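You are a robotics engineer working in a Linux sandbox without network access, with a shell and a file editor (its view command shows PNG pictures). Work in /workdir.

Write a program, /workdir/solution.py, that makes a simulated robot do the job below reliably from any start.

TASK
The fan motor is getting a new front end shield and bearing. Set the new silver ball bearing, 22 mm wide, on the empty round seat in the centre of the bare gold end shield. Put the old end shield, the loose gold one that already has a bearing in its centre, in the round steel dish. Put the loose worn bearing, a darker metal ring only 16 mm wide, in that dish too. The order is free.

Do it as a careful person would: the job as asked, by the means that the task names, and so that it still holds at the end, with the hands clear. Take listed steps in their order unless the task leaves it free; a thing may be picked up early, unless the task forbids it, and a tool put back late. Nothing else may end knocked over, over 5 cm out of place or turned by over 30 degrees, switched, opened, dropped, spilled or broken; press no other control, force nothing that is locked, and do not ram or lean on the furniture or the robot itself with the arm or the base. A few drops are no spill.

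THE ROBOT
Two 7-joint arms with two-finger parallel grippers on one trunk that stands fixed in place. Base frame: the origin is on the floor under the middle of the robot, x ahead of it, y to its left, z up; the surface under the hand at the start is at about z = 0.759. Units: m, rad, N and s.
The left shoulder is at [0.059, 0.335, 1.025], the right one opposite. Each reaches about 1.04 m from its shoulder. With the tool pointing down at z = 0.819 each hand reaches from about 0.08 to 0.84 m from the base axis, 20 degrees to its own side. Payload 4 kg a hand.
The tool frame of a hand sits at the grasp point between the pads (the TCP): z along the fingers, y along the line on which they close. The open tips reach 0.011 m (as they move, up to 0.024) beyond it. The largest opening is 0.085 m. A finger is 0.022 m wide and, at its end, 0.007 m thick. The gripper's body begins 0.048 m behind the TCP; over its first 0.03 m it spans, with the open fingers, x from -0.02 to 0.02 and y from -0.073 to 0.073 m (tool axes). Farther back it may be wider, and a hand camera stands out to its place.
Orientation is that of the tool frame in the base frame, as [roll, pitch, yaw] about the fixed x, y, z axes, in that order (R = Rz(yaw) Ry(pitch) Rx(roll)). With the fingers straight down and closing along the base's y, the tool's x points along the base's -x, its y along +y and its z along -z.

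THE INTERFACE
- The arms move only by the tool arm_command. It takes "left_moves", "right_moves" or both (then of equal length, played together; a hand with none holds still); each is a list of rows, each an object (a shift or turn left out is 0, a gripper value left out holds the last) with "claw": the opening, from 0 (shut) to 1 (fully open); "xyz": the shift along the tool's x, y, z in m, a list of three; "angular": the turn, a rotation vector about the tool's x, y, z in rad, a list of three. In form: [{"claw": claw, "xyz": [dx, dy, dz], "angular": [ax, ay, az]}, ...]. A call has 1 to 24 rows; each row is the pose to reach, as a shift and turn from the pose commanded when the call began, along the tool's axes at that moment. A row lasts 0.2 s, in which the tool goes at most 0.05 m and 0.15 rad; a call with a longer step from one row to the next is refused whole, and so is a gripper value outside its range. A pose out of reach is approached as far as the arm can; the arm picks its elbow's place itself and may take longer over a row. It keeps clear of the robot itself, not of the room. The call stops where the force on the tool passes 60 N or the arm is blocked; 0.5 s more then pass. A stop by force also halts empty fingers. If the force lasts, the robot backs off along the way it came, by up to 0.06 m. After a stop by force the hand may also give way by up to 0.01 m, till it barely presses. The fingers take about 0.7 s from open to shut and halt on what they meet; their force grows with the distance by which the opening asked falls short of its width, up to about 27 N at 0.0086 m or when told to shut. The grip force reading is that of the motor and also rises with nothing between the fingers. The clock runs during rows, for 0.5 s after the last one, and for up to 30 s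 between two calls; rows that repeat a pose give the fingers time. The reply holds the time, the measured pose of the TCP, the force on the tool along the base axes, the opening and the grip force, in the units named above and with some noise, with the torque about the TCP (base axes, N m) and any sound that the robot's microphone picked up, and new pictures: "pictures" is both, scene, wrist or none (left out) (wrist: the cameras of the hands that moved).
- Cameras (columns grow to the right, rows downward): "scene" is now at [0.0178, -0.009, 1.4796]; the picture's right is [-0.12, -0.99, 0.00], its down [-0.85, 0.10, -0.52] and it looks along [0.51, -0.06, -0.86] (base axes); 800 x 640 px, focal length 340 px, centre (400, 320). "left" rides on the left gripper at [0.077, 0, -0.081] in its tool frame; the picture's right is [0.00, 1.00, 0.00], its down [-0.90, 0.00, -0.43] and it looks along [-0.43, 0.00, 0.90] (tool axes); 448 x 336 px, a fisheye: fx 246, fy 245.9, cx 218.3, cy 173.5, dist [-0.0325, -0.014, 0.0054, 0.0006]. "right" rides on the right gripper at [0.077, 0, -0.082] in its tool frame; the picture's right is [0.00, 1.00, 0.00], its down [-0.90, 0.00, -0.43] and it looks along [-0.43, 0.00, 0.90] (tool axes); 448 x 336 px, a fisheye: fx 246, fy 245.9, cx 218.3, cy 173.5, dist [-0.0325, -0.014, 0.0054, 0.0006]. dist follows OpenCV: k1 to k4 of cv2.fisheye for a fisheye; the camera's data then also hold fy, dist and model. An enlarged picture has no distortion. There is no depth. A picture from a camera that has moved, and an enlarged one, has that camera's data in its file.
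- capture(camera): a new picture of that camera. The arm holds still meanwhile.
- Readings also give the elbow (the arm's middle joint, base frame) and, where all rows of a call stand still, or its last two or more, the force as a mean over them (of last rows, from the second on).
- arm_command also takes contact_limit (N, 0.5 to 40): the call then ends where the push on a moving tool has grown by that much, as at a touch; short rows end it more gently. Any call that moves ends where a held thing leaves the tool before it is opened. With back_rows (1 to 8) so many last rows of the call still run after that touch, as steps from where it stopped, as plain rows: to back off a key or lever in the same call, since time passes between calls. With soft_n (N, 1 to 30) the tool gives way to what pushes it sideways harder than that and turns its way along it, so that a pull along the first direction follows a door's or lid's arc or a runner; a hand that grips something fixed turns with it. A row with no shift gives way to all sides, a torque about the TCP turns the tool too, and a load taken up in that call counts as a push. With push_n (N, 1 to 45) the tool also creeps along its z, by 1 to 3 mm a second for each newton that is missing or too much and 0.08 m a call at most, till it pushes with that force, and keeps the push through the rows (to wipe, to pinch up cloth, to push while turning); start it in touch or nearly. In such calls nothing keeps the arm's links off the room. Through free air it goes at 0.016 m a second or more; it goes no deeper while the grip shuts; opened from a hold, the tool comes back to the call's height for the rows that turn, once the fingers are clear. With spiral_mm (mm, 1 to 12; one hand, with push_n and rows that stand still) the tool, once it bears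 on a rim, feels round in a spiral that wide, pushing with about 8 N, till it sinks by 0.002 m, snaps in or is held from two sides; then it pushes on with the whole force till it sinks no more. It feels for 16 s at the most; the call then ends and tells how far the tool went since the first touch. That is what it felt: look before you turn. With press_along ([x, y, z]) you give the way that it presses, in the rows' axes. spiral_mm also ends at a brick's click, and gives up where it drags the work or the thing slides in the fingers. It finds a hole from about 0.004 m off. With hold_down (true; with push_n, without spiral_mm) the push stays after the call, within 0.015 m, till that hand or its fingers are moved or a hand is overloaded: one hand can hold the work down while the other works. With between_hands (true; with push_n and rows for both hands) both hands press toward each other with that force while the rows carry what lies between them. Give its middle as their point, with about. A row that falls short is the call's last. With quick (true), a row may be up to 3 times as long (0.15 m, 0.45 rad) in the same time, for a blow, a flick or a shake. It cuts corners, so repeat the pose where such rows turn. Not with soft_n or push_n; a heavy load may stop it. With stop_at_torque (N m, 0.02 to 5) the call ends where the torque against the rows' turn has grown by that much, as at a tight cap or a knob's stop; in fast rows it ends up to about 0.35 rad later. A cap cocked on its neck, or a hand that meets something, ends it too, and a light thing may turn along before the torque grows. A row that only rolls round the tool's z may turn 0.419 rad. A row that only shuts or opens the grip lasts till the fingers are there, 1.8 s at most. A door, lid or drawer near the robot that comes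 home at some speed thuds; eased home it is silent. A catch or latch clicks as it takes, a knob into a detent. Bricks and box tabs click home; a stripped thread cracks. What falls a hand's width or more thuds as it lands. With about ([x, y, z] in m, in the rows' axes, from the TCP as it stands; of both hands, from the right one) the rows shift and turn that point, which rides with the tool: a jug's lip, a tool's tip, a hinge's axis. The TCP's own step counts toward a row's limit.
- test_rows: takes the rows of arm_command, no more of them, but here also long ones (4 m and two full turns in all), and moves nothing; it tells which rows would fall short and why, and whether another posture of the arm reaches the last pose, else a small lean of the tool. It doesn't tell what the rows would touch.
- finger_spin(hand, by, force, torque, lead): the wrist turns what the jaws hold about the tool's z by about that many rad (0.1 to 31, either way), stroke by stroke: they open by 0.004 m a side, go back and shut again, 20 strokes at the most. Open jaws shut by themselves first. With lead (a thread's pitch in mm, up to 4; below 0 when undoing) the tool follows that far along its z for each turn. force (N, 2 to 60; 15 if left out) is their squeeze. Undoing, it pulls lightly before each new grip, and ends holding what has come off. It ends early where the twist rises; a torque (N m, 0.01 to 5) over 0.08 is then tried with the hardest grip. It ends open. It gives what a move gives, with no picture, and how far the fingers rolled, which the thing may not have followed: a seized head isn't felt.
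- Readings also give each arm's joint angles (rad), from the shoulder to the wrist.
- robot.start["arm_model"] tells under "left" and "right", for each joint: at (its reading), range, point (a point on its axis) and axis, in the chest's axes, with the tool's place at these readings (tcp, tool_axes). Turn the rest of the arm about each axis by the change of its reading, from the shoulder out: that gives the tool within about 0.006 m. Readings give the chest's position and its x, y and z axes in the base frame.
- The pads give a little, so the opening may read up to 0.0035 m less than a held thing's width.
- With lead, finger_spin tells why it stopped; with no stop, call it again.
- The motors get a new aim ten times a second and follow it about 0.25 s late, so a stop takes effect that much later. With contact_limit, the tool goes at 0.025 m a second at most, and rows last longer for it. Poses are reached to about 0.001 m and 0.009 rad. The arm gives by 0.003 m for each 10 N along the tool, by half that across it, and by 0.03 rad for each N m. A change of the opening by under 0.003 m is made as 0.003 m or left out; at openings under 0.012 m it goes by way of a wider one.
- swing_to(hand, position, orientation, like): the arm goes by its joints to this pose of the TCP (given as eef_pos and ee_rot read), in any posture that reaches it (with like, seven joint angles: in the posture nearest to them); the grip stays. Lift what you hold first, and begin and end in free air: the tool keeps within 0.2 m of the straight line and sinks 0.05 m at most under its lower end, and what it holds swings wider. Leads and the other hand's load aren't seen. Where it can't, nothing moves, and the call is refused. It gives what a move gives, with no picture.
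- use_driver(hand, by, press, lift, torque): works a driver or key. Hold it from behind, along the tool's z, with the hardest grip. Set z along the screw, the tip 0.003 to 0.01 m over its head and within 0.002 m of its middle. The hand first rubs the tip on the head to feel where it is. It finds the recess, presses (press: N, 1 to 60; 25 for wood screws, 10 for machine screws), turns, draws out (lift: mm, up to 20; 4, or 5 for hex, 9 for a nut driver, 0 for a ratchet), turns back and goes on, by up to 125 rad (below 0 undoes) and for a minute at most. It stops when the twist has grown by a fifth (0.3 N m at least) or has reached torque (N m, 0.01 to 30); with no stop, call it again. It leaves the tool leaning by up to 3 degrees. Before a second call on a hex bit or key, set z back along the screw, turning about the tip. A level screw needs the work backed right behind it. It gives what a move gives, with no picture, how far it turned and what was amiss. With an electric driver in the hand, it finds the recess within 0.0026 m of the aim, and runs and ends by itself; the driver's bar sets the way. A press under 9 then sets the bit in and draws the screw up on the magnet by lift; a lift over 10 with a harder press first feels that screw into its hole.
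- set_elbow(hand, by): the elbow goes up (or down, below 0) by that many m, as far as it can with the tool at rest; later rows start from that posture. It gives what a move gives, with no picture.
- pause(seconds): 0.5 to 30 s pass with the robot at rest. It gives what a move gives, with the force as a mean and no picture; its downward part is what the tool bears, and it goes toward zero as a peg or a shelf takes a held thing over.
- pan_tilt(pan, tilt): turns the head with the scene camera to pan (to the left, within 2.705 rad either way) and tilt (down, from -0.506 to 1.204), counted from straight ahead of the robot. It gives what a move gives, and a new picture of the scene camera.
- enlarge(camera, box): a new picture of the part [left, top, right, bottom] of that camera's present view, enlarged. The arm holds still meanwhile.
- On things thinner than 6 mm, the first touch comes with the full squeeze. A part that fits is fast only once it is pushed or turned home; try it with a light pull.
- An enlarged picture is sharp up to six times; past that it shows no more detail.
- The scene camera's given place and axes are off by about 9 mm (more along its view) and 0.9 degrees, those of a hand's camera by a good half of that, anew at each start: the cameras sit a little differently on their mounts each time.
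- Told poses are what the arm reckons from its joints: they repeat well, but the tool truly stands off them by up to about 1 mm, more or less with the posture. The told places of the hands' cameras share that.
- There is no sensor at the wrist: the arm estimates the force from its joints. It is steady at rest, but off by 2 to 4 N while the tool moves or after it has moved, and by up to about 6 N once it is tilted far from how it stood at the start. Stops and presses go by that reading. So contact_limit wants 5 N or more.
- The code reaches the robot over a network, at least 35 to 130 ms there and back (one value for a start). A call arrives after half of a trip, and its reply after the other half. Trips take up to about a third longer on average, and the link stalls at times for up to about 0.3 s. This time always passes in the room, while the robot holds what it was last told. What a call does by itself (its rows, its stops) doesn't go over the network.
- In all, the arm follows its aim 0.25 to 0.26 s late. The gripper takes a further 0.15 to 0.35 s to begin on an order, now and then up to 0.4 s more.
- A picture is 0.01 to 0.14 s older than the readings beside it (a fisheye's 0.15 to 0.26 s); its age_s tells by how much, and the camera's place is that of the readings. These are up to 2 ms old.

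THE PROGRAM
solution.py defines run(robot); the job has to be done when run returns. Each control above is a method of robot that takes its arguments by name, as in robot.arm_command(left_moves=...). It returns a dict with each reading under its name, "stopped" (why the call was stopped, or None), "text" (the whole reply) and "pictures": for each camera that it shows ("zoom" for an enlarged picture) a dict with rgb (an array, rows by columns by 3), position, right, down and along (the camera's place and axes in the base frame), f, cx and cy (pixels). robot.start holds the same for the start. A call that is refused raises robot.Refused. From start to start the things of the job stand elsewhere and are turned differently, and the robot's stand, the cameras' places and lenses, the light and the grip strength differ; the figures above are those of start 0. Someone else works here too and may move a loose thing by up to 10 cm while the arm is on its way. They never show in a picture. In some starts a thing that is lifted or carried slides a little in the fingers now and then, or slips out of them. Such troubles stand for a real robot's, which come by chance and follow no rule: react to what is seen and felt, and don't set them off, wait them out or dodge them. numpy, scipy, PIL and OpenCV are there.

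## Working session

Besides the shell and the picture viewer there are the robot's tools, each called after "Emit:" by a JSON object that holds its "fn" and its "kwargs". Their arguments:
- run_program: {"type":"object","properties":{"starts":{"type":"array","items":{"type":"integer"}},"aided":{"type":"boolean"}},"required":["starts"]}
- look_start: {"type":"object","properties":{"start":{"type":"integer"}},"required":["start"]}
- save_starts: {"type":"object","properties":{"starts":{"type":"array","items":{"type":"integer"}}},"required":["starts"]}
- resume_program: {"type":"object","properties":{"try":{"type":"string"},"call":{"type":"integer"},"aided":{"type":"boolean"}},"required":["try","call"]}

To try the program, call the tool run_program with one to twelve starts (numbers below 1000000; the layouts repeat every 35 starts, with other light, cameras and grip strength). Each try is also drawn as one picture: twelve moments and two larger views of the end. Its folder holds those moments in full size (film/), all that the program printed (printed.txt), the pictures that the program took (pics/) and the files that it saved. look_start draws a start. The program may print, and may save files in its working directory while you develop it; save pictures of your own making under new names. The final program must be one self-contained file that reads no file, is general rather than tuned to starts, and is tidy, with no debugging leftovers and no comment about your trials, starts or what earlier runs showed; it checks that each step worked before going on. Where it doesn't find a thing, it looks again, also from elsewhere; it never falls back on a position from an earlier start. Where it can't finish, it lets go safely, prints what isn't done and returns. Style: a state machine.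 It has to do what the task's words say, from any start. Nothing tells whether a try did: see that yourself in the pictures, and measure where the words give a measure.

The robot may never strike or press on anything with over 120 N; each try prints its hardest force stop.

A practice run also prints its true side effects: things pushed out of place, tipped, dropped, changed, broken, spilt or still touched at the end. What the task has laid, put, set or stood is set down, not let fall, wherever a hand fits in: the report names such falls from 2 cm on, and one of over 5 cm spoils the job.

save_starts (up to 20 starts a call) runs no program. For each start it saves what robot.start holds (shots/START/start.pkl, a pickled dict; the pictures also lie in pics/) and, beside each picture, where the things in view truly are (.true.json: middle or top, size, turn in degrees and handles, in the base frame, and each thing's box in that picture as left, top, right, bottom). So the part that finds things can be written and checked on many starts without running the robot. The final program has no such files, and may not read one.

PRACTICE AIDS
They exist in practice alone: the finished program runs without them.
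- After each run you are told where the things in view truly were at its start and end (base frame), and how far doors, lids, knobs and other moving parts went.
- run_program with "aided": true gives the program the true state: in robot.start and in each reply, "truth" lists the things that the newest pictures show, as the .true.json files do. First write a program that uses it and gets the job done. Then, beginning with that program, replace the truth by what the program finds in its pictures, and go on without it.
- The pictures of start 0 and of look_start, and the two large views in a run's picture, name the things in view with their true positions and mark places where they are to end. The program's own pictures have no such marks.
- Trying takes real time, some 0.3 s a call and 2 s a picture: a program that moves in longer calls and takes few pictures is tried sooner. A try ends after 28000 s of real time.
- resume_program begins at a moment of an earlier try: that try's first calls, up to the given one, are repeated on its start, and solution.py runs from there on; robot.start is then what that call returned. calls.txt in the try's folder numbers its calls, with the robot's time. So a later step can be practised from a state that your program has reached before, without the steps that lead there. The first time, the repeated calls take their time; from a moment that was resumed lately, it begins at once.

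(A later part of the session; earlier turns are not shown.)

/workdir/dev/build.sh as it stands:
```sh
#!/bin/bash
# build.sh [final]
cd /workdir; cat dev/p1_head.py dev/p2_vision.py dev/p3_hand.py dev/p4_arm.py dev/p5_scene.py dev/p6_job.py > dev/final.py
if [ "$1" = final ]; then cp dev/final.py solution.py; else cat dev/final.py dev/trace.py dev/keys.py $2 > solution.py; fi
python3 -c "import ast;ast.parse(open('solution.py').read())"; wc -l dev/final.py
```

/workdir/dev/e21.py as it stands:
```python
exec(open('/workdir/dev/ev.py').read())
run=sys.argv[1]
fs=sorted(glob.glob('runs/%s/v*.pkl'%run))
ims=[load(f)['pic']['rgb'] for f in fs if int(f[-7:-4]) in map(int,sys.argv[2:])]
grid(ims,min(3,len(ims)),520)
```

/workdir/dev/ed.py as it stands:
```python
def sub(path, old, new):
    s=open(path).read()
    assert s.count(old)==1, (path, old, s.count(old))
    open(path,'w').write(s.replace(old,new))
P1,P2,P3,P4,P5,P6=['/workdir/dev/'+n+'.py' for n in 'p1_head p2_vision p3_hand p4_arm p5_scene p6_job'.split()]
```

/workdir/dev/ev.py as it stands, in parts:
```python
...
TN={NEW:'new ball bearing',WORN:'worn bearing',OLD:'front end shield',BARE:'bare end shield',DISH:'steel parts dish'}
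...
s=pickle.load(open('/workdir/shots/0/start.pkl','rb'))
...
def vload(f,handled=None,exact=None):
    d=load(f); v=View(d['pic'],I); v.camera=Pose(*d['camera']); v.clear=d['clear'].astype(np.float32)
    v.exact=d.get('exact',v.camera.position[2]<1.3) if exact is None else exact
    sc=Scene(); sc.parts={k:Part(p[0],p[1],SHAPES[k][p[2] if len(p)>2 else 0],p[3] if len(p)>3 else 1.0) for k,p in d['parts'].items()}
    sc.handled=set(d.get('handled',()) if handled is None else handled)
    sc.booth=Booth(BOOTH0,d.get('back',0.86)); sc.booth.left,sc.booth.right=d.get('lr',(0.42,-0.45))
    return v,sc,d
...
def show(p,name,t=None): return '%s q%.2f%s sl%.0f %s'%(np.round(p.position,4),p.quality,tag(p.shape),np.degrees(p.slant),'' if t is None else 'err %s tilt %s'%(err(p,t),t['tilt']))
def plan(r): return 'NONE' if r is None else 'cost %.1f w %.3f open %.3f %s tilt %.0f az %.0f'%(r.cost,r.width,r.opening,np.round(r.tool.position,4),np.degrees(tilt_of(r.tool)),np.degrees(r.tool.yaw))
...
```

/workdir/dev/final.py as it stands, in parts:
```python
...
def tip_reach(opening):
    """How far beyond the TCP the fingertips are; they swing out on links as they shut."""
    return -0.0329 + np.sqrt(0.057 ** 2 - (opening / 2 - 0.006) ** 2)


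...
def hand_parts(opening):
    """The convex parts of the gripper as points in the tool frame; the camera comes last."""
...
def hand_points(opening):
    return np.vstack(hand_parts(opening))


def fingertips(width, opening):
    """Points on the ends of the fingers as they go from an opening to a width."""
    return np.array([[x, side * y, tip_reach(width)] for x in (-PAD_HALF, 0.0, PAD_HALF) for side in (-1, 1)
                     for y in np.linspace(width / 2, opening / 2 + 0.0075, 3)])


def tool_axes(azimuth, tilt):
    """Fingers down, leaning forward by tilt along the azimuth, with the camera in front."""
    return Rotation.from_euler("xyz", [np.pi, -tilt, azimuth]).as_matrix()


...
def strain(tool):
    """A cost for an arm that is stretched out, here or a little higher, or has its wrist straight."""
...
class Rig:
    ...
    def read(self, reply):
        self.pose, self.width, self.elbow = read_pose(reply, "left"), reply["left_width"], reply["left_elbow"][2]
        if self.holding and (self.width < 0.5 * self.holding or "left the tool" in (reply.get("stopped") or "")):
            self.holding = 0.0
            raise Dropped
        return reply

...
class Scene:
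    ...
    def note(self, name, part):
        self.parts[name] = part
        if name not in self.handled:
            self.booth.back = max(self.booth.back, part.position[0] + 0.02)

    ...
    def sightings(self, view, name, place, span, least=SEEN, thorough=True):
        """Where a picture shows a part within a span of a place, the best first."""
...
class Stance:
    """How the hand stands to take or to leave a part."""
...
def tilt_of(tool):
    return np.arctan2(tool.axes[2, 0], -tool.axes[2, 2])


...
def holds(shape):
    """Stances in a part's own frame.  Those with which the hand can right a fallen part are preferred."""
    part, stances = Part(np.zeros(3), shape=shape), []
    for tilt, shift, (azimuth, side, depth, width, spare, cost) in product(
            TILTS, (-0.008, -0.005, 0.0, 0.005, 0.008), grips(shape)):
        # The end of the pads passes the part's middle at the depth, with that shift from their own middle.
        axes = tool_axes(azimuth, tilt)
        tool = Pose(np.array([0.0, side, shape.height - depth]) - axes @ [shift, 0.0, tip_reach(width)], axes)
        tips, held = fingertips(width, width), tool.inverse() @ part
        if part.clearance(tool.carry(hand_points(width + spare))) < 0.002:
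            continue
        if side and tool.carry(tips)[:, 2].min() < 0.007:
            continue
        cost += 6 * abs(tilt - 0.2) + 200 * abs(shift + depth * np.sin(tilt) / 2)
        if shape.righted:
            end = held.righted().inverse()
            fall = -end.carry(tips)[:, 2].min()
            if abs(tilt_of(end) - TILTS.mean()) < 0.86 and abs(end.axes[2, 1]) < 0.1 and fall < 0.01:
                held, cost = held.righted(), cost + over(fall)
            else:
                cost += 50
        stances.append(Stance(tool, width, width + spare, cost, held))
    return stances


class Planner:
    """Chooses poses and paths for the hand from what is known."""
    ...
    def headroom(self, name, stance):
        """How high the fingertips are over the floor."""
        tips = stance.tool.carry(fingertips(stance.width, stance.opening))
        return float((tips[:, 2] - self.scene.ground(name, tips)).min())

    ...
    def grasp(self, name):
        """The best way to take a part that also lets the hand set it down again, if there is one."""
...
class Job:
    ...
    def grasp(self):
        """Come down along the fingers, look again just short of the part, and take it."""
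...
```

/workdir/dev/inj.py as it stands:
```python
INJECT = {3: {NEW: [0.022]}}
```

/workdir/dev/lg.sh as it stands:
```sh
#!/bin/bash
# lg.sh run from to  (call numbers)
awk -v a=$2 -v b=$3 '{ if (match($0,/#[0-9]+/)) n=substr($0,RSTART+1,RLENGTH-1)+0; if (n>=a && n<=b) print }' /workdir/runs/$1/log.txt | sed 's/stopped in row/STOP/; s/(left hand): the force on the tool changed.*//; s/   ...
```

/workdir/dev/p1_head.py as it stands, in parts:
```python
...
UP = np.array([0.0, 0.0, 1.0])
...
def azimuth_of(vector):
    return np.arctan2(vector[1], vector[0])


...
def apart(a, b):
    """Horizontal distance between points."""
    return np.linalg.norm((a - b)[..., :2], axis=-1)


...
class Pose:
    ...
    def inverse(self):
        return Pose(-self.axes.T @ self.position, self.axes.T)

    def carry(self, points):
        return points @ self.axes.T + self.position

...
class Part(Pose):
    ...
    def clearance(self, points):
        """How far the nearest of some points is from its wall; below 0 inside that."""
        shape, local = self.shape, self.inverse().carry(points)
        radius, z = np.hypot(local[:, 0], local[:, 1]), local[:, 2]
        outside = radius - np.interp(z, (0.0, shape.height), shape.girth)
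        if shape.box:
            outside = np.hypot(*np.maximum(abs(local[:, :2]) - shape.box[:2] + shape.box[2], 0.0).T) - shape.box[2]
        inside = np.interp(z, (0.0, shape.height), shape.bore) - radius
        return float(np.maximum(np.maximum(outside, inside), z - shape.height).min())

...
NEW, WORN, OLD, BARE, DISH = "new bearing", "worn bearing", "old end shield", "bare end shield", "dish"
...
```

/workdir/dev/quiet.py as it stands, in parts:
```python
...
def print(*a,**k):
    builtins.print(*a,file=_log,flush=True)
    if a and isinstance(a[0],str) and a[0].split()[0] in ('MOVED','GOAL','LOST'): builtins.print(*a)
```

```bash
cd /workdir && dev/lg.sh 019_start3 100 135 | cut -c1-170; python3 dev/e21.py 019_start3 106 115 117 120 127 129 132 135; ls runs/019_start3 | tr '\n' ' '
```

```text
 #100 t184.7 arm 5 [0.6365 0.0982 0.8227] rot [-0.04 -0.38] w 0.0 f [ 1. -2. -0.] q6 1.05 el [0.39 0.24 1.28] 
 !! Dropped ()
== RECOVER new bearing t185 #100
 #101 t185.7 arm 2 [0.6362 0.0984 0.8452] rot [-0.04 -0.39] w 0.0 f [ 2. -0. -1.] q6 1.10 el [0.38 0.25 1.29] 
== INSPECT new bearing t186 #101
 #102 t188.0 arm 8 [0.6136 0.093 0.8941] rot [-0.45 -0.42] w 0.0848 f [ 2. -1. -1.] q6 0.41 el [0.29 0.27 1.38] 
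 view v104 left [0.645 0.079 0.784] 0.085
 see bare end shield [0.6453 0.0789 0.76 ] q0.98 sl0 err [ 0.3 -1.1 0. ] tilt 0
 view v106 left [0.637 0.098 0.767] 0.036
 see new bearing [0.6381 0.0969 0.7661] q0.94 sl16 err [ 0.9 -1.2 -0.1] tilt 16
== GRASP new bearing t190 #106
 grasp plan new bearing w 0.022 cost 27.3 open 0.036 [0.6333 0.1049 0.7936] tilt -1 az -1
 #107 t202.2 arm 10 [0.6335 0.1199 0.8467] rot [ 0.02 -0.01] w 0.036 f [ 1. 1. -2.] q6 1.02 el [0.39 0.32 1.29] 
 #108 t204.6 arm 9 8 [0.6346 0.1082 0.8063] rot [ 0.02 -0.01] w 0.036 f [2. 1. 1.] q6 0.93 el [0.4 0.31 1.27] 
 #109 t206.2 arm 5 8 [0.6328 0.1057 0.7938] rot [ 0.02 -0.01] w 0.036 f [1. 2. 0.] q6 0.90 el [0.41 0.31 1.26] 
 #110 t207.1 arm 1 [0.6339 0.1047 0.7938] rot [ 0.02 -0.01] w 0.036 f [ 1. 2. -0.] q6 0.90 el [0.41 0.31 1.26] 
 #111 t208.9 arm 3 [0.6341 0.1049 0.7948] rot [ 0.01 -0.01] w 0.0056 f [2. 1. 2.] q6 0.90 el [0.4 0.31 1.26] 
 #112 t210.7 arm 3 [0.6332 0.1049 0.7939] rot [ 0.01 -0.01] w 0.036 f [2. 1. 1.] q6 0.89 el [0.4 0.31 1.26] 
 #113 t212.0 arm 4 [0.6351 0.1202 0.8475] rot [ 0.02 -0.01] w 0.036 f [ 2. -1. -2.] q6 1.02 el [0.39 0.32 1.29] 
== INSPECT new bearing t212 #113
 #114 t214.6 arm 10 [0.6128 0.0923 0.8933] rot [-0.45 -0.42] w 0.0852 f [ 3. 2. -1.] q6 0.42 el [0.29 0.27 1.37] 
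 view v116 left [0.645 0.079 0.784] 0.085
 see bare end shield [0.6325 0.0657 0.76 ] q0.94 sl0 err [ 0.5 -1.3 0. ] tilt 0
 view v118 left [0.638 0.099 0.773] 0.036
 see new bearing [0.6303 0.0851 0.7663] q0.94 sl16 err [ 0.4 -1. 0.2] tilt 16
== GRASP new bearing t217 #118
 grasp plan new bearing w 0.022 cost 27.2 open 0.036 [0.6302 0.093 0.7943] tilt -8 az -15
 #119 t230.3 arm 10 [0.6411 0.1056 0.8468] rot [ 0.14 -0.26] w 0.0364 f [ 0. 0. -1.] q6 1.39 el [0.42 0.29 1.23] 
 #120 t232.7 arm 9 8 [0.633 0.0954 0.8077] rot [ 0.14 -0.26] w 0.0364 f [1. 2. 0.] q6 1.28 el [0.43 0.29 1.22] 
 #121 t234.3 arm 5 8 [0.6301 0.0933 0.794 ] rot [ 0.14 -0.26] w 0.0364 f [ 1. 1. -0.] q6 1.25 el [0.43 0.29 1.22] 
 #122 t240.3 arm 3 [0.6304 0.0935 0.7946] rot [ 0.14 -0.26] w 0.024 f [1. 2. 0.] q6 1.25 el [0.43 0.29 1.22] 
 #123 t241.4 arm 3 [0.6365 0.1016 0.8273] rot [ 0.14 -0.26] w 0.0 f [ 2. -2. -0.] q6 1.33 el [0.43 0.3 1.23] 
 !! Dropped ()
== RECOVER new bearing t241 #123
 #124 t242.4 arm 2 [0.6373 0.1016 0.8463] rot [ 0.14 -0.26] w 0.0 f [ 4. -0. -2.] q6 1.37 el [0.42 0.29 1.23] 
== INSPECT new bearing t242 #124
 #125 t244.9 arm 10 [0.6006 0.0802 0.8937] rot [-0.45 -0.43] w 0.0848 f [3. 0. 0.] q6 0.41 el [0.28 0.27 1.38] 
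 view v127 left [0.633 0.066 0.784] 0.085
 see bare end shield [0.629 0.0562 0.76 ] q0.95 sl0 err [-0. -0.8 0. ] tilt 0
 #128 t247.9 arm 4 [0.6037 0.1074 0.8638] rot [-0.45 -0.4 ] w 0.0848 f [ 2. -0. 0.] q6 0.32 el [0.29 0.27 1.37] 
 view v130 left [0.637 0.094 0.767] 0.081
 see new bearing [0.6352 0.0801 0.763 ] q0.92E sl0 err [ 0.2 -0.9 -7. ] tilt 90
== GRASP new bearing t249 #130
 grasp plan NONE
== INSPECT worn bearing t249 #130
 #131 t259.3 arm 13 [ 0.638 -0.1842 0.9241] rot [-0.45 -0.73] w 0.0848 f [ 2. 1. -2.] q6 0.89 el [0.34 0.14 1.27] 
 view v133 left [ 0.664 -0.208 0.802] 0.114
 see dish [ 0.6645 -0.2075 0.76 ] q0.97 sl0 err [ 0.5 -1.5 0. ] tilt 0
 view v135 left [ 0.693 -0.233 0.78 ] 0.033
 see worn bearing [ 0.6934 -0.2332 0.774 ] q0.94 sl0 err [-0.6 -1.2 0. ] tilt 0
== INSPECT old end shield t262 #135
calls.txt film film.png log.txt pics printed.txt solution.py v007.pkl v009.pkl v012.pkl v015.pkl v018.pkl v021.pkl v024.pkl v027.pkl v031.pkl v037.pkl v039.pkl v048.pkl v050.pkl v053.pkl v056.pkl v060.pkl v067.pkl v069.pkl v078.pkl v080.pkl v083.pkl v085.pkl v088.pkl v091.pkl v095.pkl v104.pkl v106.pkl v116.pkl v118.pkl v127.pkl v130.pkl v133.pkl v135.pkl v138.pkl v140.pkl 
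```

View /workdir/pics/m.png

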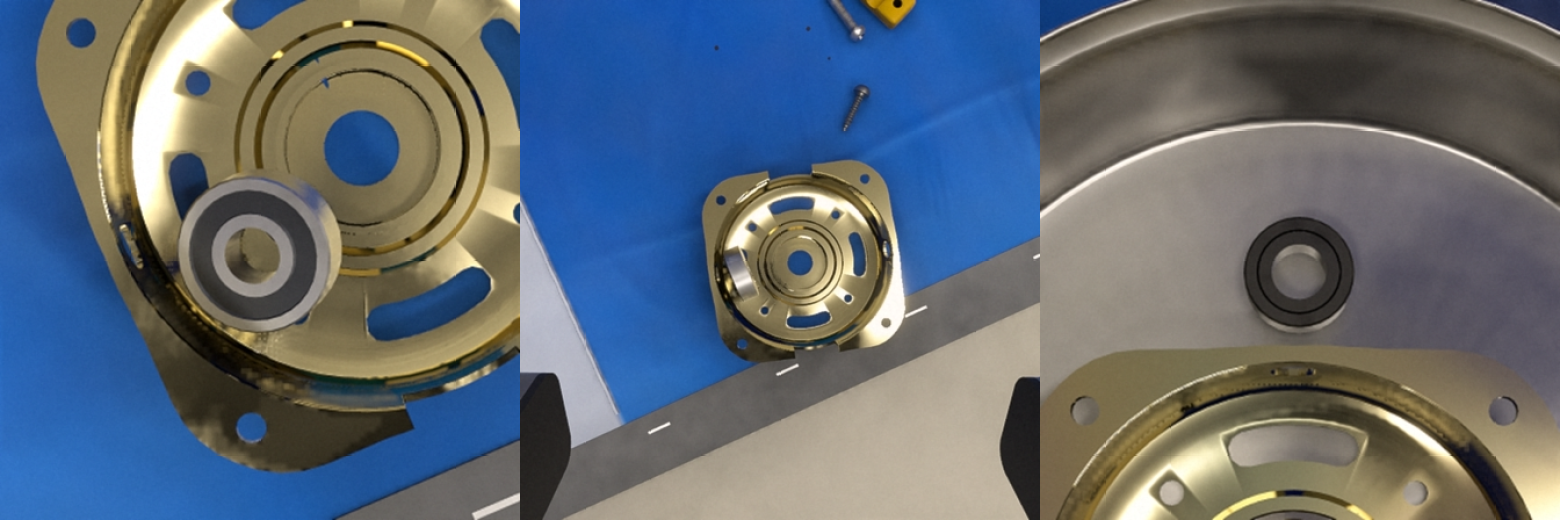

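```bash
cd /workdir && cat > /tmp/edit.py <<'E'
exec(open('dev/ed.py').read())
sub(P1,'''        """How far the nearest of some points is from its wall; below 0 inside that."""''','''        """How far the points of a body are from its wall, all on one side of that or over it."""''')
sub(P1,'''        return float(np.maximum(np.maximum(outside, inside), z - shape.height).min())''','''        return float(max(np.maximum(side, z - shape.height).min() for side in (outside, inside)))''')
sub(P5,'''        tips, held = fingertips(width, width), tool.inverse() @ part
        if part.clearance(tool.carry(hand_points(width + spare))) < 0.002:
            continue
''','''        tips, hand, held = fingertips(width, width), hand_points(width + spare), tool.inverse() @ part
        if min(part.clearance(tool.carry(hand[half])) for half in (hand[:, 1] < 0, hand[:, 1] >= 0)) < 0.002:
            continue
''')
E
python3 /tmp/edit.py; dev/build.sh dev dev/inj.py; cat > dev/e22.py <<'E'
exec(open('/workdir/dev/ev.py').read())
for f in ('019_start3/v106','019_start3/v118','019_start3/v130','018_start3/v106','018_start3/v124'):
    v,sc,d=vload('runs/%s.pkl'%f); t=d['truth'][TN[NEW]]
    seen=sc.sightings(v,NEW,sc.parts[NEW].position,0.03); sc.note(NEW,seen[0])
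    pl=Planner(sc); t0=time.time(); r=pl.grasp(NEW)
    print(f,show(seen[0],NEW,t),'rel',np.round(1000*(seen[0].carry(UP*seen[0].shape.height/2)-sc.parts[BARE].position)),plan(r),'%.0fs'%(time.time()-t0))
    if r: print('   gap %.1f strain %.1f head %.1f held'%(1000*sc.clearance(NEW,r.tool.carry(hand_points(r.opening))),strain(r.tool),1000*pl.headroom(NEW,r)),np.round(1000*r.held.position,1))
E
python3 dev/e22.py
```

```text
1404 dev/final.py
019_start3/v106 [0.6381 0.0969 0.7661] q0.94 sl16 err [ 0.9 -1.2 -0.1] tilt 16 rel [-7. 19.  9.] cost 53.5 w 0.022 open 0.027 [0.6405 0.0944 0.7953] tilt 8 az -69 11s
   gap -0.6 strain 0.0 head 4.5 held [-7.3 -0.  28.5]
019_start3/v118 [0.6303 0.0851 0.7663] q0.94 sl16 err [ 0.4 -1.   0.2] tilt 16 rel [-2. 20. 10.] cost 59.9 w 0.022 open 0.027 [0.6322 0.0816 0.7949] tilt 8 az -81 11s
   gap -1.1 strain 0.0 head 3.9 held [-7.4 -0.  27.8]
019_start3/v130 [0.6352 0.0801 0.763 ] q0.92E sl0 err [ 0.2 -0.9  0.5] tilt 90 rel [ 6. 24. 14.] NONE 3s
018_start3/v106 [0.6369 0.0958 0.7664] q0.99 sl16 err [ 0.4 -1.4  0.3] tilt 16 rel [-9. 18. 10.] cost 59.3 w 0.022 open 0.027 [0.638  0.0937 0.7938] tilt 12 az -58 11s
   gap -1.5 strain 0.0 head 2.1 held [-7.8 -0.  26.4]
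018_start3/v124 [0.6397 0.1018 0.7692] q0.75B sl40 err [ 0.9 -1.3 -0.6] tilt 140 rel [ 1. 22. 12.] cost 98.2 w 0.022 open 0.027 [0.6327 0.0875 0.7944] tilt 10 az 84 20s
   gap -1.4 strain 0.0 head -0.8 held [-1.1 -0.  30.2]
```

```bash
cd /workdir && cat > dev/inj.py <<'E'
INJECT = {3: {NEW: [0.022]}, 4: {NEW: [0.016]}, 8: {NEW: [0.008]}, 10: {NEW: [0.027]}, 15: {NEW: [0.019]}, 19: {NEW: [0.025]}}
DESTINATION = {NEW: BARE}
E
dev/build.sh dev dev/inj.py
```

```text
1404 dev/final.py
```

Emit:
{"fn": "run_program", "kwargs": {"starts": [3,4,8,10,15,19], "aided": true}}

```text
start 3: the program ran to its end; ended at 378 s after 131 calls; force stops 0; side effects: none; picture: runs/020_start3/film.png
truly, at the start (base frame, m): steel parts dish middle [0.664, -0.206, 0.781], turned -79.0 degrees; front end shield middle [0.79, 0.101, 0.772], turned -38.0 degrees; dish top [0.664, -0.206, 0.774], turned -79.0 degrees; new ball bearing middle [0.614, 0.163, 0.763], turned -34.0 degrees; bearing seat top [0.645, 0.08, 0.767], turned -90.0 degrees; bare end shield middle [0.645, 0.08, 0.772], turned -90.0 degrees
truly, at the end (base frame, m): steel parts dish middle [0.664, -0.206, 0.781], turned -79.0 degrees; front end shield middle [0.79, 0.101, 0.772], turned -38.0 degrees; dish top [0.664, -0.206, 0.774], turned -79.0 degrees; new ball bearing middle [0.65, 0.089, 0.771], turned 19.0 degrees; bearing seat top [0.65, 0.089, 0.767], turned -96.0 degrees
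truly, parts that move: left front guard clip turns from 0 (shut) to 90 (open) degrees: 90 at the start, 90 to 90 on the way, 90 at the end; right front guard clip turns from 0 (shut) to 90 (open) degrees: 90 at the start, 90 to 90 on the way, 90 at the end; rotor shaft turns from 0 (shut) to 360 (open) degrees: 0 at the start, 0 to 0 on the way, 0 at the end
cal:Non gra:new [inj 0.022] Dropped(carry#35) gra:new gra:new gra:new gra:new gra:new gra:new gra:new gra:new t378 seat off 0.1

start 4: the program ran to its end; ended at 153 s after 66 calls; force stops 0; side effects: none; picture: runs/020_start4/film.png
truly, at the start (base frame, m): steel parts dish middle [0.665, -0.12, 0.781], turned -90.0 degrees; front end shield middle [0.79, 0.101, 0.772], turned -38.0 degrees; dish top [0.665, -0.12, 0.774], turned -90.0 degrees; new ball bearing middle [0.679, 0.166, 0.763], turned 144.0 degrees; bearing seat top [0.645, 0.08, 0.767], turned -90.0 degrees; bare end shield middle [0.645, 0.08, 0.772], turned -90.0 degrees
truly, at the end (base frame, m): steel parts dish middle [0.665, -0.12, 0.781], turned -90.0 degrees; front end shield middle [0.79, 0.101, 0.772], turned -38.0 degrees; dish top [0.665, -0.12, 0.774], turned -90.0 degrees; new ball bearing middle [0.648, 0.079, 0.771], turned -137.0 degrees; bearing seat top [0.648, 0.079, 0.767], turned -96.0 degrees
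truly, parts that move: right front guard clip turns from 0 (shut) to 90 (open) degrees: 90 at the start, 90 to 90 on the way, 90 at the end; rotor shaft turns from 0 (shut) to 360 (open) degrees: 0 at the start, 0 to 0 on the way, 0 at the end
cal:Non gra:new [inj 0.016] Dropped(carry#36) gra:new t153 seat off 0.1

start 8: the program ran to its end; ended at 137 s after 68 calls; force stops 0; side effects: none; picture: runs/020_start8/film.png
truly, at the start (base frame, m): worn bearing middle [0.727, 0.142, 0.763], turned -90.0 degrees; steel parts dish middle [0.615, -0.17, 0.781], turned -90.0 degrees; front end shield middle [0.74, 0.051, 0.772], turned -38.0 degrees; dish top [0.615, -0.17, 0.774], turned -90.0 degrees; new ball bearing middle [0.595, 0.148, 0.763], turned -148.0 degrees; bearing seat top [0.595, 0.03, 0.767], turned -90.0 degrees; plain yoke clamp middle [0.668, -0.071, 0.763], turned 22.0 degrees; bare end shield middle [0.595, 0.03, 0.772], turned -90.0 degrees; left front guard clip middle [0.748, 0.242, 0.838], turned to 90.0 degrees (shut 0.0, open 90.0); steel-bushed yoke clamp middle [0.732, -0.304, 0.763], turned -40.0 degrees; cross-head screwdriver middle [0.805, -0.222, 0.771], turned 43.0 degrees; motor cover middle [0.814, 0.186, 0.865], turned -3.0 degrees; green motor lead middle [0.816, -0.154, 0.768]; base cap middle [0.826, -0.271, 0.764], turned -90.0 degrees; rotor shaft middle [0.875, -0.097, 0.797], turned to 0.0 degrees (shut 0.0, open 360.0); wound stator middle [0.875, -0.094, 0.797], turned -91.0 degrees
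truly, at the end (base frame, m): worn bearing middle [0.727, 0.142, 0.763], turned -90.0 degrees; steel parts dish middle [0.615, -0.17, 0.781], turned -90.0 degrees; front end shield middle [0.74, 0.051, 0.772], turned -38.0 degrees; dish top [0.615, -0.17, 0.774], turned -90.0 degrees; new ball bearing middle [0.596, 0.031, 0.771], turned -172.0 degrees; bearing seat top [0.596, 0.031, 0.767], turned -90.0 degrees; meter switch middle [0.616, -0.56, 0.782], turned to 0.0 degrees (shut 0.0, open 90.0)
truly, parts that move: left front guard clip turns from 0 (shut) to 90 (open) degrees: 90 at the start, 90 to 90 on the way, 90 at the end; rotor shaft turns from 0 (shut) to 360 (open) degrees: 0 at the start, 0 to 0 on the way, 0 at the end; meter switch turns from 0 (shut) to 90 (open) degrees: 0 at the start, 0 to 0 on the way, 0 at the end; right front guard clip turns from 0 (shut) to 90 (open) degrees: 90 at the start, 90 to 90 on the way, 90 at the end
cal:Non gra:new [inj 0.008] Dropped(carry#35) gra:new t137 seat off 0.1

start 10: the program ran to its end; ended at 411 s after 192 calls; force stops 0; side effects: none; picture: runs/020_start10/film.png
truly, at the start (base frame, m): steel parts dish middle [0.715, -0.17, 0.781], turned -90.0 degrees; front end shield middle [0.84, 0.051, 0.772], turned -38.0 degrees; dish top [0.715, -0.17, 0.774], turned -90.0 degrees; new ball bearing middle [0.694, 0.134, 0.763], turned -162.0 degrees; bearing seat top [0.668, 0.031, 0.767], turned 107.0 degrees; bare end shield middle [0.668, 0.031, 0.772], turned 107.0 degrees; left front guard clip middle [0.848, 0.242, 0.838], turned to 90.0 degrees (shut 0.0, open 90.0); plain yoke clamp middle [0.768, -0.071, 0.763], turned 22.0 degrees
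truly, at the end (base frame, m): steel parts dish middle [0.715, -0.17, 0.781], turned -90.0 degrees; front end shield middle [0.84, 0.051, 0.772], turned -38.0 degrees; dish top [0.715, -0.17, 0.774], turned -90.0 degrees; new ball bearing middle [0.524, 0.105, 0.762], turned 85.0 degrees; bearing seat top [0.667, 0.032, 0.767], turned 107.0 degrees
truly, parts that move: left front guard clip turns from 0 (shut) to 90 (open) degrees: 90 at the start, 90 to 90 on the way, 90 at the end; right front guard clip turns from 0 (shut) to 90 (open) degrees: 90 at the start, 90 to 90 on the way, 90 at the end; rotor shaft turns from 0 (shut) to 360 (open) degrees: 0 at the start, 0 to 0 on the way, 0 at the end
Not done: the new bearing isn't seen in its place in the bare end shield: it could not be taken, or would not stay.
cal:Non gra:new [inj 0.027] Dropped(carry#35) gra:newB lay:new gra:newE gra:newB lay:new gra:newE gra:newE Missing(inspect#108) sea:new gra:newE lay:new gra:newB lay:new Dropped(lay_aside#149) gra:newB lay:new gra:newE lay:new gra:new t410 seat off 161.1

start 15: the program ran to its end; ended at 402 s after 126 calls; force stops 0; side effects: none; picture: runs/020_start15/film.png
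truly, at the start (base frame, m): worn bearing middle [0.771, 0.098, 0.763], turned 170.0 degrees; steel parts dish middle [0.655, -0.234, 0.781], turned -88.0 degrees; front end shield middle [0.79, 0.001, 0.772], turned -38.0 degrees; dish top [0.655, -0.234, 0.774], turned -88.0 degrees; new ball bearing middle [0.66, 0.08, 0.763], turned -90.0 degrees; bearing seat top [0.64, -0.003, 0.767], turned -38.0 degrees; plain yoke clamp middle [0.718, -0.121, 0.763], turned 22.0 degrees; bare end shield middle [0.64, -0.003, 0.772], turned -38.0 degrees; steel-bushed yoke clamp middle [0.782, -0.354, 0.763], turned -40.0 degrees
truly, at the end (base frame, m): steel parts dish middle [0.655, -0.234, 0.781], turned -88.0 degrees; front end shield middle [0.79, 0.001, 0.772], turned -38.0 degrees; dish top [0.655, -0.234, 0.774], turned -88.0 degrees; new ball bearing middle [0.634, 0.033, 0.769], turned -118.0 degrees; bearing seat top [0.63, 0.012, 0.767], turned -45.0 degrees
truly, parts that move: left front guard clip turns from 0 (shut) to 90 (open) degrees: 90 at the start, 90 to 90 on the way, 90 at the end; right front guard clip turns from 0 (shut) to 90 (open) degrees: 90 at the start, 90 to 90 on the way, 90 at the end; rotor shaft turns from 0 (shut) to 360 (open) degrees: 0 at the start, 0 to 0 on the way, 0 at the end
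Not done: the new bearing isn't seen in its place in the bare end shield: it could not be taken, or would not stay.
cal:Non gra:new [inj 0.019] Dropped(carry#35) gra:new gra:new gra:new gra:new gra:new gra:new gra:new gra:new gra:new gra:new t402 seat off 19.8

start 19: the program ran to its end; ended at 194 s after 97 calls; force stops 0; side effects: none; picture: runs/020_start19/film.png
truly, at the start (base frame, m): worn bearing middle [0.777, 0.142, 0.763], turned -90.0 degrees; steel parts dish middle [0.662, -0.184, 0.781], turned 77.0 degrees; front end shield middle [0.79, 0.051, 0.772], turned -38.0 degrees; dish top [0.662, -0.184, 0.774], turned 77.0 degrees; new ball bearing middle [0.644, 0.14, 0.763], turned -151.0 degrees; bearing seat top [0.645, 0.03, 0.767], turned -90.0 degrees; bare end shield middle [0.645, 0.03, 0.772], turned -90.0 degrees; left front guard clip middle [0.798, 0.242, 0.838], turned to 90.0 degrees (shut 0.0, open 90.0); motor cover middle [0.864, 0.186, 0.865], turned -3.0 degrees; plain yoke clamp middle [0.718, -0.071, 0.763], turned 22.0 degrees
truly, at the end (base frame, m): worn bearing middle [0.777, 0.142, 0.763], turned -90.0 degrees; steel parts dish middle [0.662, -0.184, 0.781], turned 77.0 degrees; front end shield middle [0.79, 0.051, 0.772], turned -38.0 degrees; dish top [0.662, -0.184, 0.774], turned 77.0 degrees; new ball bearing middle [0.643, 0.033, 0.771], turned -36.0 degrees; bearing seat top [0.643, 0.033, 0.767], turned -92.0 degrees
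truly, parts that move: left front guard clip turns from 0 (shut) to 90 (open) degrees: 90 at the start, 90 to 90 on the way, 90 at the end; right front guard clip turns from 0 (shut) to 90 (open) degrees: 90 at the start, 90 to 90 on the way, 90 at the end; rotor shaft turns from 0 (shut) to 360 (open) degrees: 0 at the start, 0 to 0 on the way, 0 at the end
cal:Non gra:new [inj 0.025] Dropped(carry#36) gra:newE lay:new gra:newE lay:new gra:new t194 seat off 0.2
```

```bash
cd /workdir && for s in 15 3; do dev/lg.sh 020_start$s 35 130 | grep -v "view v\|^== " | grep "see new\|plan\|STOP\|arm 3 \[\|see bare" | sed 's/ q6.*el \[[^]]*\]//; s/see bare end shield/BARE/; s/err.*tilt/t/' | awk '/BARE/{b=$0; sub(/ q.*/,"",b); next} {print $0, (/see new/? b:"")}' | cut -c1-150 | head -42; echo; done
```

```text
 see new bearing [0.6422 0.0158 0.7664] q0.90 sl17 t 16  BARE [ 0.6396 -0.003 0.76 ]
 grasp plan new bearing w 0.022 cost 54.7 open 0.027 [0.6416 0.0156 0.7954] tilt 15 az -97 
 #44 t122.2 arm 5 8 [0.6417 0.0175 0.8021] rot [-0.27 -1.7 ] w 0.0265 f [2. 1. 2.] STOP 5  
 see new bearing [0.641 0.0182 0.766 ] q0.92 sl16 t 16  BARE [ 0.6382 -0.0011 0.76 ]
 grasp plan new bearing w 0.022 cost 70.0 open 0.027 [0.6405 0.0177 0.795 ] tilt 15 az -97 
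 #53 t159.6 arm 5 8 [0.6406 0.0191 0.8022] rot [-0.26 -1.7 ] w 0.0265 f [ 1. -0. 2.] STOP 5  
 see new bearing [0.6394 0.0208 0.7662] q0.91 sl16 t 16  BARE [0.6364 0.0015 0.76 ]
 grasp plan new bearing w 0.022 cost 70.2 open 0.027 [0.6391 0.0201 0.7945] tilt 15 az -97 
 #62 t186.0 arm 5 8 [0.6389 0.0221 0.8025] rot [-0.26 -1.69] w 0.0272 f [ 1. -0. 2.] STOP 5  
 see new bearing [0.6385 0.0232 0.7663] q0.91 sl16 t 16  BARE [0.6351 0.0039 0.76 ]
 grasp plan new bearing w 0.022 cost 66.2 open 0.027 [0.6366 0.0194 0.7948] tilt -7 az 75 
 #71 t215.6 arm 5 8 [0.6369 0.0201 0.8029] rot [0.11 1.32] w 0.0272 f [2. 1. 3.] STOP 5  
 see new bearing [0.6372 0.0258 0.7663] q0.91 sl16 t 16  BARE [0.6336 0.0065 0.76 ]
 grasp plan new bearing w 0.022 cost 74.9 open 0.027 [0.6354 0.022 0.7948] tilt -7 az 75 
 #80 t247.2 arm 5 8 [0.6355 0.0234 0.803 ] rot [0.11 1.31] w 0.0272 f [ 2. -2. 2.] STOP 3  
 see new bearing [0.6362 0.0276 0.7662] q0.89 sl16 t 16  BARE [0.6323 0.0083 0.76 ]
 grasp plan new bearing w 0.022 cost 72.9 open 0.027 [0.635 0.025 0.7942] tilt -10 az 75 
 #89 t280.4 arm 6 8 [0.6354 0.0263 0.8028] rot [0.17 1.32] w 0.0275 f [ 3. -1. 2.] STOP 4  
 see new bearing [0.6354 0.0292 0.7665] q0.89 sl16 t 16  BARE [0.6312 0.01 0.76 ]
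 grasp plan new bearing w 0.022 cost 76.4 open 0.027 [0.6344 0.027 0.796 ] tilt -10 az 76 
 #98 t314.8 arm 5 8 [0.6348 0.0279 0.8022] rot [0.18 1.32] w 0.0272 f [ 2. -1. 2.] STOP 4  
 see new bearing [0.6339 0.0315 0.7663] q0.92 sl16 t 16  BARE [0.6297 0.0122 0.76 ]
 grasp plan new bearing w 0.022 cost 73.9 open 0.027 [0.6333 0.0302 0.7945] tilt -13 az 76 
 #107 t350.4 arm 6 8 [0.6341 0.0332 0.8097] rot [0.23 1.32] w 0.0275 f [1. 0. 3.] STOP 4  
 see new bearing [0.6341 0.0313 0.7658] q0.90 sl16 t 16  BARE [0.6297 0.0119 0.76 ]
 grasp plan new bearing w 0.022 cost 83.7 open 0.027 [0.6322 0.0255 0.7925] tilt -3 az 76 
 #116 t387.2 arm 5 8 [0.6321 0.0253 0.8022] rot [0.05 1.32] w 0.0267 f [ 2. -0. 1.] STOP 5  
 see new bearing [0.6339 0.0318 0.7661] q0.89 sl16 t 16  BARE [0.6295 0.0125 0.76 ]

 see new bearing [0.6385 0.0972 0.7657] q0.94 sl16 t 16  BARE [0.6454 0.0786 0.76 ]
 grasp plan new bearing w 0.022 cost 62.1 open 0.027 [0.6411 0.0944 0.7949] tilt 7 az -69 
 #44 t120.0 arm 5 8 [0.6412 0.0959 0.8038] rot [-0.13 -1.2 ] w 0.0268 f [3. 0. 2.] STOP 5  
 see new bearing [0.6384 0.0988 0.7659] q0.95 sl16 t 16  BARE [0.645 0.08 0.76 ]
 grasp plan new bearing w 0.022 cost 72.1 open 0.027 [0.6411 0.0958 0.7945] tilt 7 az -68 
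 #53 t151.7 arm 5 8 [0.6414 0.098 0.8038] rot [-0.13 -1.2 ] w 0.0271 f [1. 1. 1.] STOP 5  
 see new bearing [0.6395 0.1001 0.7659] q0.95 sl16 t 16  BARE [0.646 0.0812 0.76 ]
 grasp plan new bearing w 0.022 cost 100.7 open 0.027 [0.6427 0.096 0.7948] tilt 4 az -68 
 #62 t188.3 arm 5 8 [0.6443 0.0972 0.8034] rot [-0.06 -1.2 ] w 0.0271 f [ 2. -1. -1.] STOP 5  
 see new bearing [0.6406 0.1018 0.7657] q0.94 sl16 t 16  BARE [0.6469 0.0828 0.76 ]
 grasp plan new bearing w 0.022 cost 113.4 open 0.027 [0.644 0.0974 0.7939] tilt 4 az -68 
 #71 t217.6 arm 5 8 [0.6447 0.0983 0.8035] rot [-0.06 -1.19] w 0.0268 f [1. 1. 0.] STOP 4  
 see new bearing [0.642 0.103 0.7658] q0.94 sl16 t 16  BARE [0.648 0.0839 0.76 ]
 grasp plan new bearing w 0.022 cost 120.9 open 0.027 [0.646 0.0974 0.7942] tilt 0 az -68 
 #80 t248.3 arm 5 8 [0.6471 0.0972 0.8035] rot [-0. -1.19] w 0.0268 f [1. 0. 2.] STOP 3  
 see new bearing [0.6425 0.1034 0.766 ] q0.95 sl16 t 16  BARE [0.6483 0.0843 0.76 ]
 grasp plan new bearing w 0.022 cost 132.1 open 0.027 [0.6464 0.0979 0.7944] tilt 0 az -68 
 #89 t281.2 arm 5 8 [0.647 0.0983 0.8033] rot [-0. -1.19] w 0.0268 f [ 1. -1. 0.] STOP 5  
 see new bearing [0.643 0.1043 0.7658] q0.94 sl16 t 16  BARE [0.6488 0.085 0.76 ]
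 grasp plan new bearing w 0.022 cost 135.7 open 0.027 [0.647 0.0986 0.7935] tilt 0 az -68 
 #98 t314.6 arm 6 8 [0.6488 0.0994 0.803 ] rot [-0. -1.19] w 0.0276 f [ 0. -0. 1.] STOP 5  
 see new bearing [0.6442 0.1055 0.7661] q0.96 sl16 t 16  BARE [0.6499 0.0864 0.76 ]
 grasp plan new bearing w 0.022 cost 107.1 open 0.027 [0.6452 0.1015 0.7932] tilt 8 az -79 
 #110 t352.3 arm 3 [0.6451 0.1017 0.7937] rot [-0.13 -1.37] w 0.0211 f [ 2. -1. 0.]  
 #111 t353.5 arm 3 [0.6453 0.1019 0.827 ] rot [-0.13 -1.37] w 0.0211 f [ 1. 1. -2.]  
 release plan new bearing cost 23.6 open 0.032 [0.6603 0.082 0.7922] tilt -8 az -23 
 release plan new bearing cost 35.9 open 0.027 [0.6596 0.084 0.792 ] tilt -8 az -23 
 #120 t364.1 arm 10 6 [0.6596 0.0837 0.7922] rot [ 0.14 -0.39] w 0.0211 f [0. 1. 1.] STOP 8  
 #121 t365.4 arm 3 [0.6596 0.0837 0.7922] rot [ 0.14 -0.39] w 0.0271 f [0. 1. 1.]  
 #122 t366.6 arm 3 [0.6599 0.0843 0.8216] rot [ 0.14 -0.39] w 0.0271 f [ 2. 1. -1.]  
 see new bearing [0.6498 0.0876 0.7672] q1.00 sl0 t 0  BARE [0.65 0.0876 0.76 ]
```

```bash
cd /workdir && cat > dev/e23.py <<'E'
exec(open('/workdir/dev/ev.py').read())
v,sc,d=vload('runs/019_start3/v106.pkl')
seen=sc.sightings(v,NEW,sc.parts[NEW].position,0.03); sc.note(NEW,seen[0]); part=seen[0]; host=sc.parts[BARE]
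pl=Planner(sc)
inward=azimuth_of(host.position-part.position); print('inward az',np.degrees(inward),'r',1000*apart(host.position,part.position), 'axis',np.round(part.axes[:,2],2))
for spare,shift,depth in ((0.005,0.008,0.0045),(0.005,0.008,0.003),(0.005,0.008,0.0023),(0.005,0.0095,0.003),(0.003,0.008,0.003),(0.003,0.0095,0.003)):
    out=[]
    for tilt in np.radians([-40,-30,-20,-10,0,10]):
        axes=tool_axes(inward-part.yaw,tilt)
        best=None
        for sg in (1,-1):
            tool=part@Pose(np.array([0,0,0.007-depth])-axes@[sg*shift,0,tip_reach(0.022)],axes)
            st=Stance(tool,0.022,0.022+spare,0)
            P=tool.carry(hand_points(st.opening)); F=tool.carry(np.vstack([hand_parts(st.opening)[0],hand_parts(st.opening)[4]]))
            r=(1000*host.clearance(P),1000*host.clearance(F),1000*pl.headroom(NEW,st),np.degrees(tilt_of(tool)))
            if best is None or r[0]>best[0]: best=r
        out.append('t%3.0f: gap %4.1f pad %4.1f head %4.1f'%(best[3],*best[:3]))
    print(spare,shift,depth); print('   '+'\n   '.join(out))
E
python3 dev/e23.py
```

```text
inward az -68.14992245387269 r 19.34053588521231 axis [-0.06  0.28  0.96]
0.005 0.008 0.0045
   t-24: gap -0.1 pad  1.4 head -7.9
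   t-14: gap  1.0 pad  1.2 head -4.8
   t -4: gap -0.4 pad  1.1 head -1.7
   t  6: gap -0.5 pad -0.4 head  1.6
   t 16: gap -2.2 pad -2.2 head  3.8
   t 26: gap -3.9 pad -3.9 head  3.4
0.005 0.008 0.003
   t-24: gap  1.1 pad  1.1 head -6.5
   t-14: gap  0.8 pad  0.9 head -3.4
   t -4: gap  0.8 pad  0.8 head -0.2
   t  6: gap -0.7 pad -0.7 head  3.2
   t 16: gap -1.9 pad -1.9 head  5.3
   t 26: gap -3.2 pad -3.2 head  4.9
0.005 0.008 0.0023
   t-24: gap  1.0 pad  1.0 head -5.8
   t-14: gap  0.8 pad  0.8 head -2.7
   t -4: gap  0.7 pad  0.7 head  0.5
   t  6: gap -0.3 pad -0.3 head  3.9
   t 16: gap -1.5 pad -1.5 head  5.9
   t 26: gap -2.6 pad -2.6 head  5.5
0.005 0.0095 0.003
   t-24: gap  0.5 pad  2.1 head -7.1
   t-14: gap  1.5 pad  2.0 head -3.8
   t -4: gap  0.8 pad  1.9 head -0.3
   t  6: gap  0.4 pad  0.4 head  2.2
   t 16: gap -1.4 pad -1.4 head  3.9
   t 26: gap -2.5 pad -2.5 head  5.5
0.003 0.008 0.003
   t-24: gap  1.0 pad  1.7 head -6.4
   t-14: gap  1.6 pad  1.6 head -3.4
   t -4: gap  0.8 pad  1.5 head -0.2
   t  6: gap -0.1 pad -0.1 head  3.0
   t 16: gap -1.9 pad -1.9 head  5.3
   t 26: gap -3.3 pad -3.3 head  4.9
0.003 0.0095 0.003
   t-24: gap  0.7 pad  2.7 head -7.0
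   t-14: gap  2.4 pad  2.7 head -3.7
   t -4: gap  0.9 pad  2.6 head -0.3
   t  6: gap  1.0 pad  1.0 head  2.2
   t 16: gap -0.8 pad -0.8 head  3.9
   t 26: gap -2.6 pad -2.6 head  5.6
```

```bash
cd /workdir && dev/lg.sh 020_start10 35 192 | grep -v "view v\|see bare" | grep "see new\|plan\|STOP\|arm 3 \[\|^== [GLS]\|!!" | sed 's/ q6.*el \[[^]]*\]//; s/new bearing//' | cut -c1-130
```

```text
 !! Dropped ()
 see  [0.6693 0.0397 0.7682] q0.90B sl0 err [-1.7 -0.3 0.2] tilt 180
== GRASP  t101 #41
 grasp plan  w 0.022 cost 30.8 open 0.030 [0.6705 0.0424 0.7957] tilt -25 az 66
 #45 t116.2 arm 3 [0.6702 0.0421 0.7965] rot [0.44 1.15] w 0.0213 f [ 1. -0. 0.] 
 #46 t117.4 arm 3 [0.6701 0.0422 0.8245] rot [0.44 1.14] w 0.0213 f [-1. -1. -1.] 
== LAY_ASIDE  t117 #46
 release plan  cost 21.4 open 0.032 [0.542 0.0605 0.7797] tilt 65 az 41
 #51 t128.1 arm 11 6 [0.5417 0.0599 0.7789] rot [-1.14 0.73] w 0.0213 f [-0. -1. 1.] STOP 8 
 #52 t129.7 arm 3 [0.5418 0.0599 0.7789] rot [-1.13 0.72] w 0.0325 f [ 1. -3. -0.] 
 #53 t130.9 arm 3 [0.5419 0.061 0.811 ] rot [-1.13 0.72] w 0.0319 f [ 1. -2. -0.] 
== GRASP  t131 #53
 grasp plan  w 0.022 cost 12.1 open 0.036 [0.5727 0.0873 0.7893] tilt -25 az 41
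 #58 t145.2 arm 3 [0.5731 0.0874 0.791 ] rot [0.44 0.73] w 0.0 f [-1. -1. 0.] 
 #59 t147.0 arm 3 [0.5728 0.0876 0.7894] rot [0.44 0.73] w 0.0361 f [-0. -2. -1.] 
 see  [0.5679 0.087 0.76 ] q0.86B sl0 err [-1.1 0. 1. ] tilt 180
== GRASP  t158 #66
 grasp plan  w 0.022 cost 11.0 open 0.036 [0.5705 0.0857 0.7875] tilt -25 az -26
 #71 t172.4 arm 3 [0.5706 0.0853 0.7867] rot [ 0.44 -0.45] w 0.0213 f [-1. -0. -1.] 
== LAY_ASIDE  t174 #72
 release plan  cost 20.5 open 0.032 [0.5217 0.0608 0.7797] tilt 65 az 40
 #78 t185.1 arm 10 6 [0.5217 0.0613 0.7795] rot [-1.13 0.7 ] w 0.0213 f [ 2. -2. 2.] STOP 7 
 #79 t186.7 arm 3 [0.5217 0.0613 0.7795] rot [-1.13 0.7 ] w 0.0319 f [ 2. -2. 1.] 
 #80 t187.9 arm 3 [0.5216 0.0613 0.8114] rot [-1.13 0.7 ] w 0.0319 f [ 1. -3. -1.] 
== GRASP  t188 #80
 grasp plan  w 0.022 cost 12.1 open 0.036 [0.5533 0.0881 0.7897] tilt -25 az 40
 #85 t200.3 arm 3 [0.5536 0.0882 0.79 ] rot [0.44 0.7 ] w 0.0 f [-0. -1. -0.] 
 #86 t202.1 arm 3 [0.5536 0.0882 0.79 ] rot [0.44 0.7 ] w 0.0361 f [-0. -1. -0.] 
 see  [0.5421 0.0541 0.7654] q0.83E sl0 err [-1.9 2.1 -1.1] tilt 90
== GRASP  t213 #93
 grasp plan  w 0.022 cost 10.6 open 0.036 [0.5583 0.0605 0.7896] tilt -25 az 21
 #97 t224.7 arm 3 [0.5595 0.0594 0.7914] rot [0.44 0.37] w 0.0 f [ 0. -0. -0.] STOP 3 (left hand): the held thing left the tool; t
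 #98 t226.5 arm 3 [0.5597 0.0594 0.7917] rot [0.44 0.37] w 0.0361 f [-2. -1. -1.] 
 see 
 see 
 !! Missing ('',)
== SEARCH  t241 #108
 see 
 see 
 see  [0.4935 0.0569 0.76 ] q0.73E sl0 err [-0.5 -0.1 -6.5] tilt 90
 see  [0.495 0.0559 0.76 ] q0.78E sl0 err [ 1. -1.1 -6.5] tilt 90
 see  [0.4948 0.0558 0.76 ] q0.83E sl0 err [ 0.8 -1.2 -6.5] tilt 90
== GRASP  t282 #126
 grasp plan  w 0.022 cost 16.8 open 0.036 [0.5025 0.0683 0.7875] tilt -25 az 58
 #131 t295.4 arm 3 [0.5033 0.0684 0.7879] rot [0.44 1.01] w 0.0213 f [-1. -0. 0.] 
== LAY_ASIDE  t297 #132
 release plan  cost 7.4 open 0.032 [0.4867 0.0413 0.7797] tilt 65 az 36
 #135 t304.9 arm 10 6 [0.4867 0.0414 0.7796] rot [-1.13 0.63] w 0.0213 f [ 2. -2. 1.] STOP 7 
 #136 t306.5 arm 3 [0.4867 0.0414 0.7796] rot [-1.13 0.63] w 0.0319 f [ 2. -2. 1.] 
 #137 t307.7 arm 3 [0.4868 0.0418 0.8146] rot [-1.12 0.63] w 0.0319 f [ 0. -1. -0.] 
 see  [0.5019 0.0522 0.76 ] q0.93B sl0 err [-0.1 0.2 1. ] tilt 180
== GRASP  t318 #143
 grasp plan  w 0.022 cost 10.3 open 0.036 [0.5067 0.0492 0.787 ] tilt -25 az -33
 #147 t329.0 arm 3 [0.5068 0.049 0.7878] rot [ 0.44 -0.57] w 0.0213 f [ 0. -2. 1.] 
== LAY_ASIDE  t330 #148
 release plan  cost 14.3 open 0.032 [0.481 0.0371 0.7797] tilt 65 az 36
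 #149 t333.3 arm 20 [0.5012 0.0541 0.8287] rot [ 0.09 -0.3 ] w 0.0 f [-2. -2. -0.] STOP 5 (left hand): the held thing left the too
 !! Dropped ()
 see  [0.5184 0.0993 0.76 ] q0.93B sl0 err [-0.6 -0.7 1. ] tilt 180
== GRASP  t342 #156
 grasp plan  w 0.022 cost 10.3 open 0.036 [0.5234 0.0967 0.787 ] tilt -25 az -27
 #160 t353.0 arm 3 [0.5235 0.0967 0.7872] rot [ 0.44 -0.48] w 0.0213 f [-0. -1. -0.] 
== LAY_ASIDE  t354 #161
 release plan  cost 14.4 open 0.032 [0.5025 0.0862 0.7797] tilt 65 az 42
 #167 t365.7 arm 10 6 [0.5025 0.0855 0.7795] rot [-1.13 0.73] w 0.0213 f [-0. -3. -1.] STOP 7 
 #168 t367.3 arm 3 [0.5025 0.0855 0.7795] rot [-1.13 0.73] w 0.0319 f [-0. -2. -2.] 
 #169 t368.5 arm 3 [0.5022 0.0864 0.8132] rot [-1.13 0.73] w 0.0319 f [ 0. -2. -0.] 
== GRASP  t368 #169
 grasp plan  w 0.022 cost 12.1 open 0.036 [0.533 0.1128 0.7871] tilt -25 az 42
 #174 t381.0 arm 3 [0.5325 0.1124 0.7871] rot [0.44 0.73] w 0.0213 f [-0. -1. 0.] 
 #175 t382.2 arm 3 [0.5333 0.1126 0.8219] rot [0.44 0.73] w 0.0213 f [ 0. -2. 0.] 
== LAY_ASIDE  t382 #175
 release plan  cost 6.0 open 0.032 [0.5102 0.0931 0.7809] tilt 65 az 42
 #180 t392.0 arm 10 6 [0.5103 0.093 0.7811] rot [-1.13 0.73] w 0.0213 f [ 0. -1. -1.] STOP 7 
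 #181 t393.6 arm 3 [0.5103 0.093 0.7811] rot [-1.13 0.74] w 0.0319 f [ 0. -1. -2.] 
 see  [0.5232 0.1047 0.76 ] q1.00 sl0 err [-0.8 -0.3 1. ] tilt 0
== GRASP  t404 #188
== LEAVE  t404 #188
```

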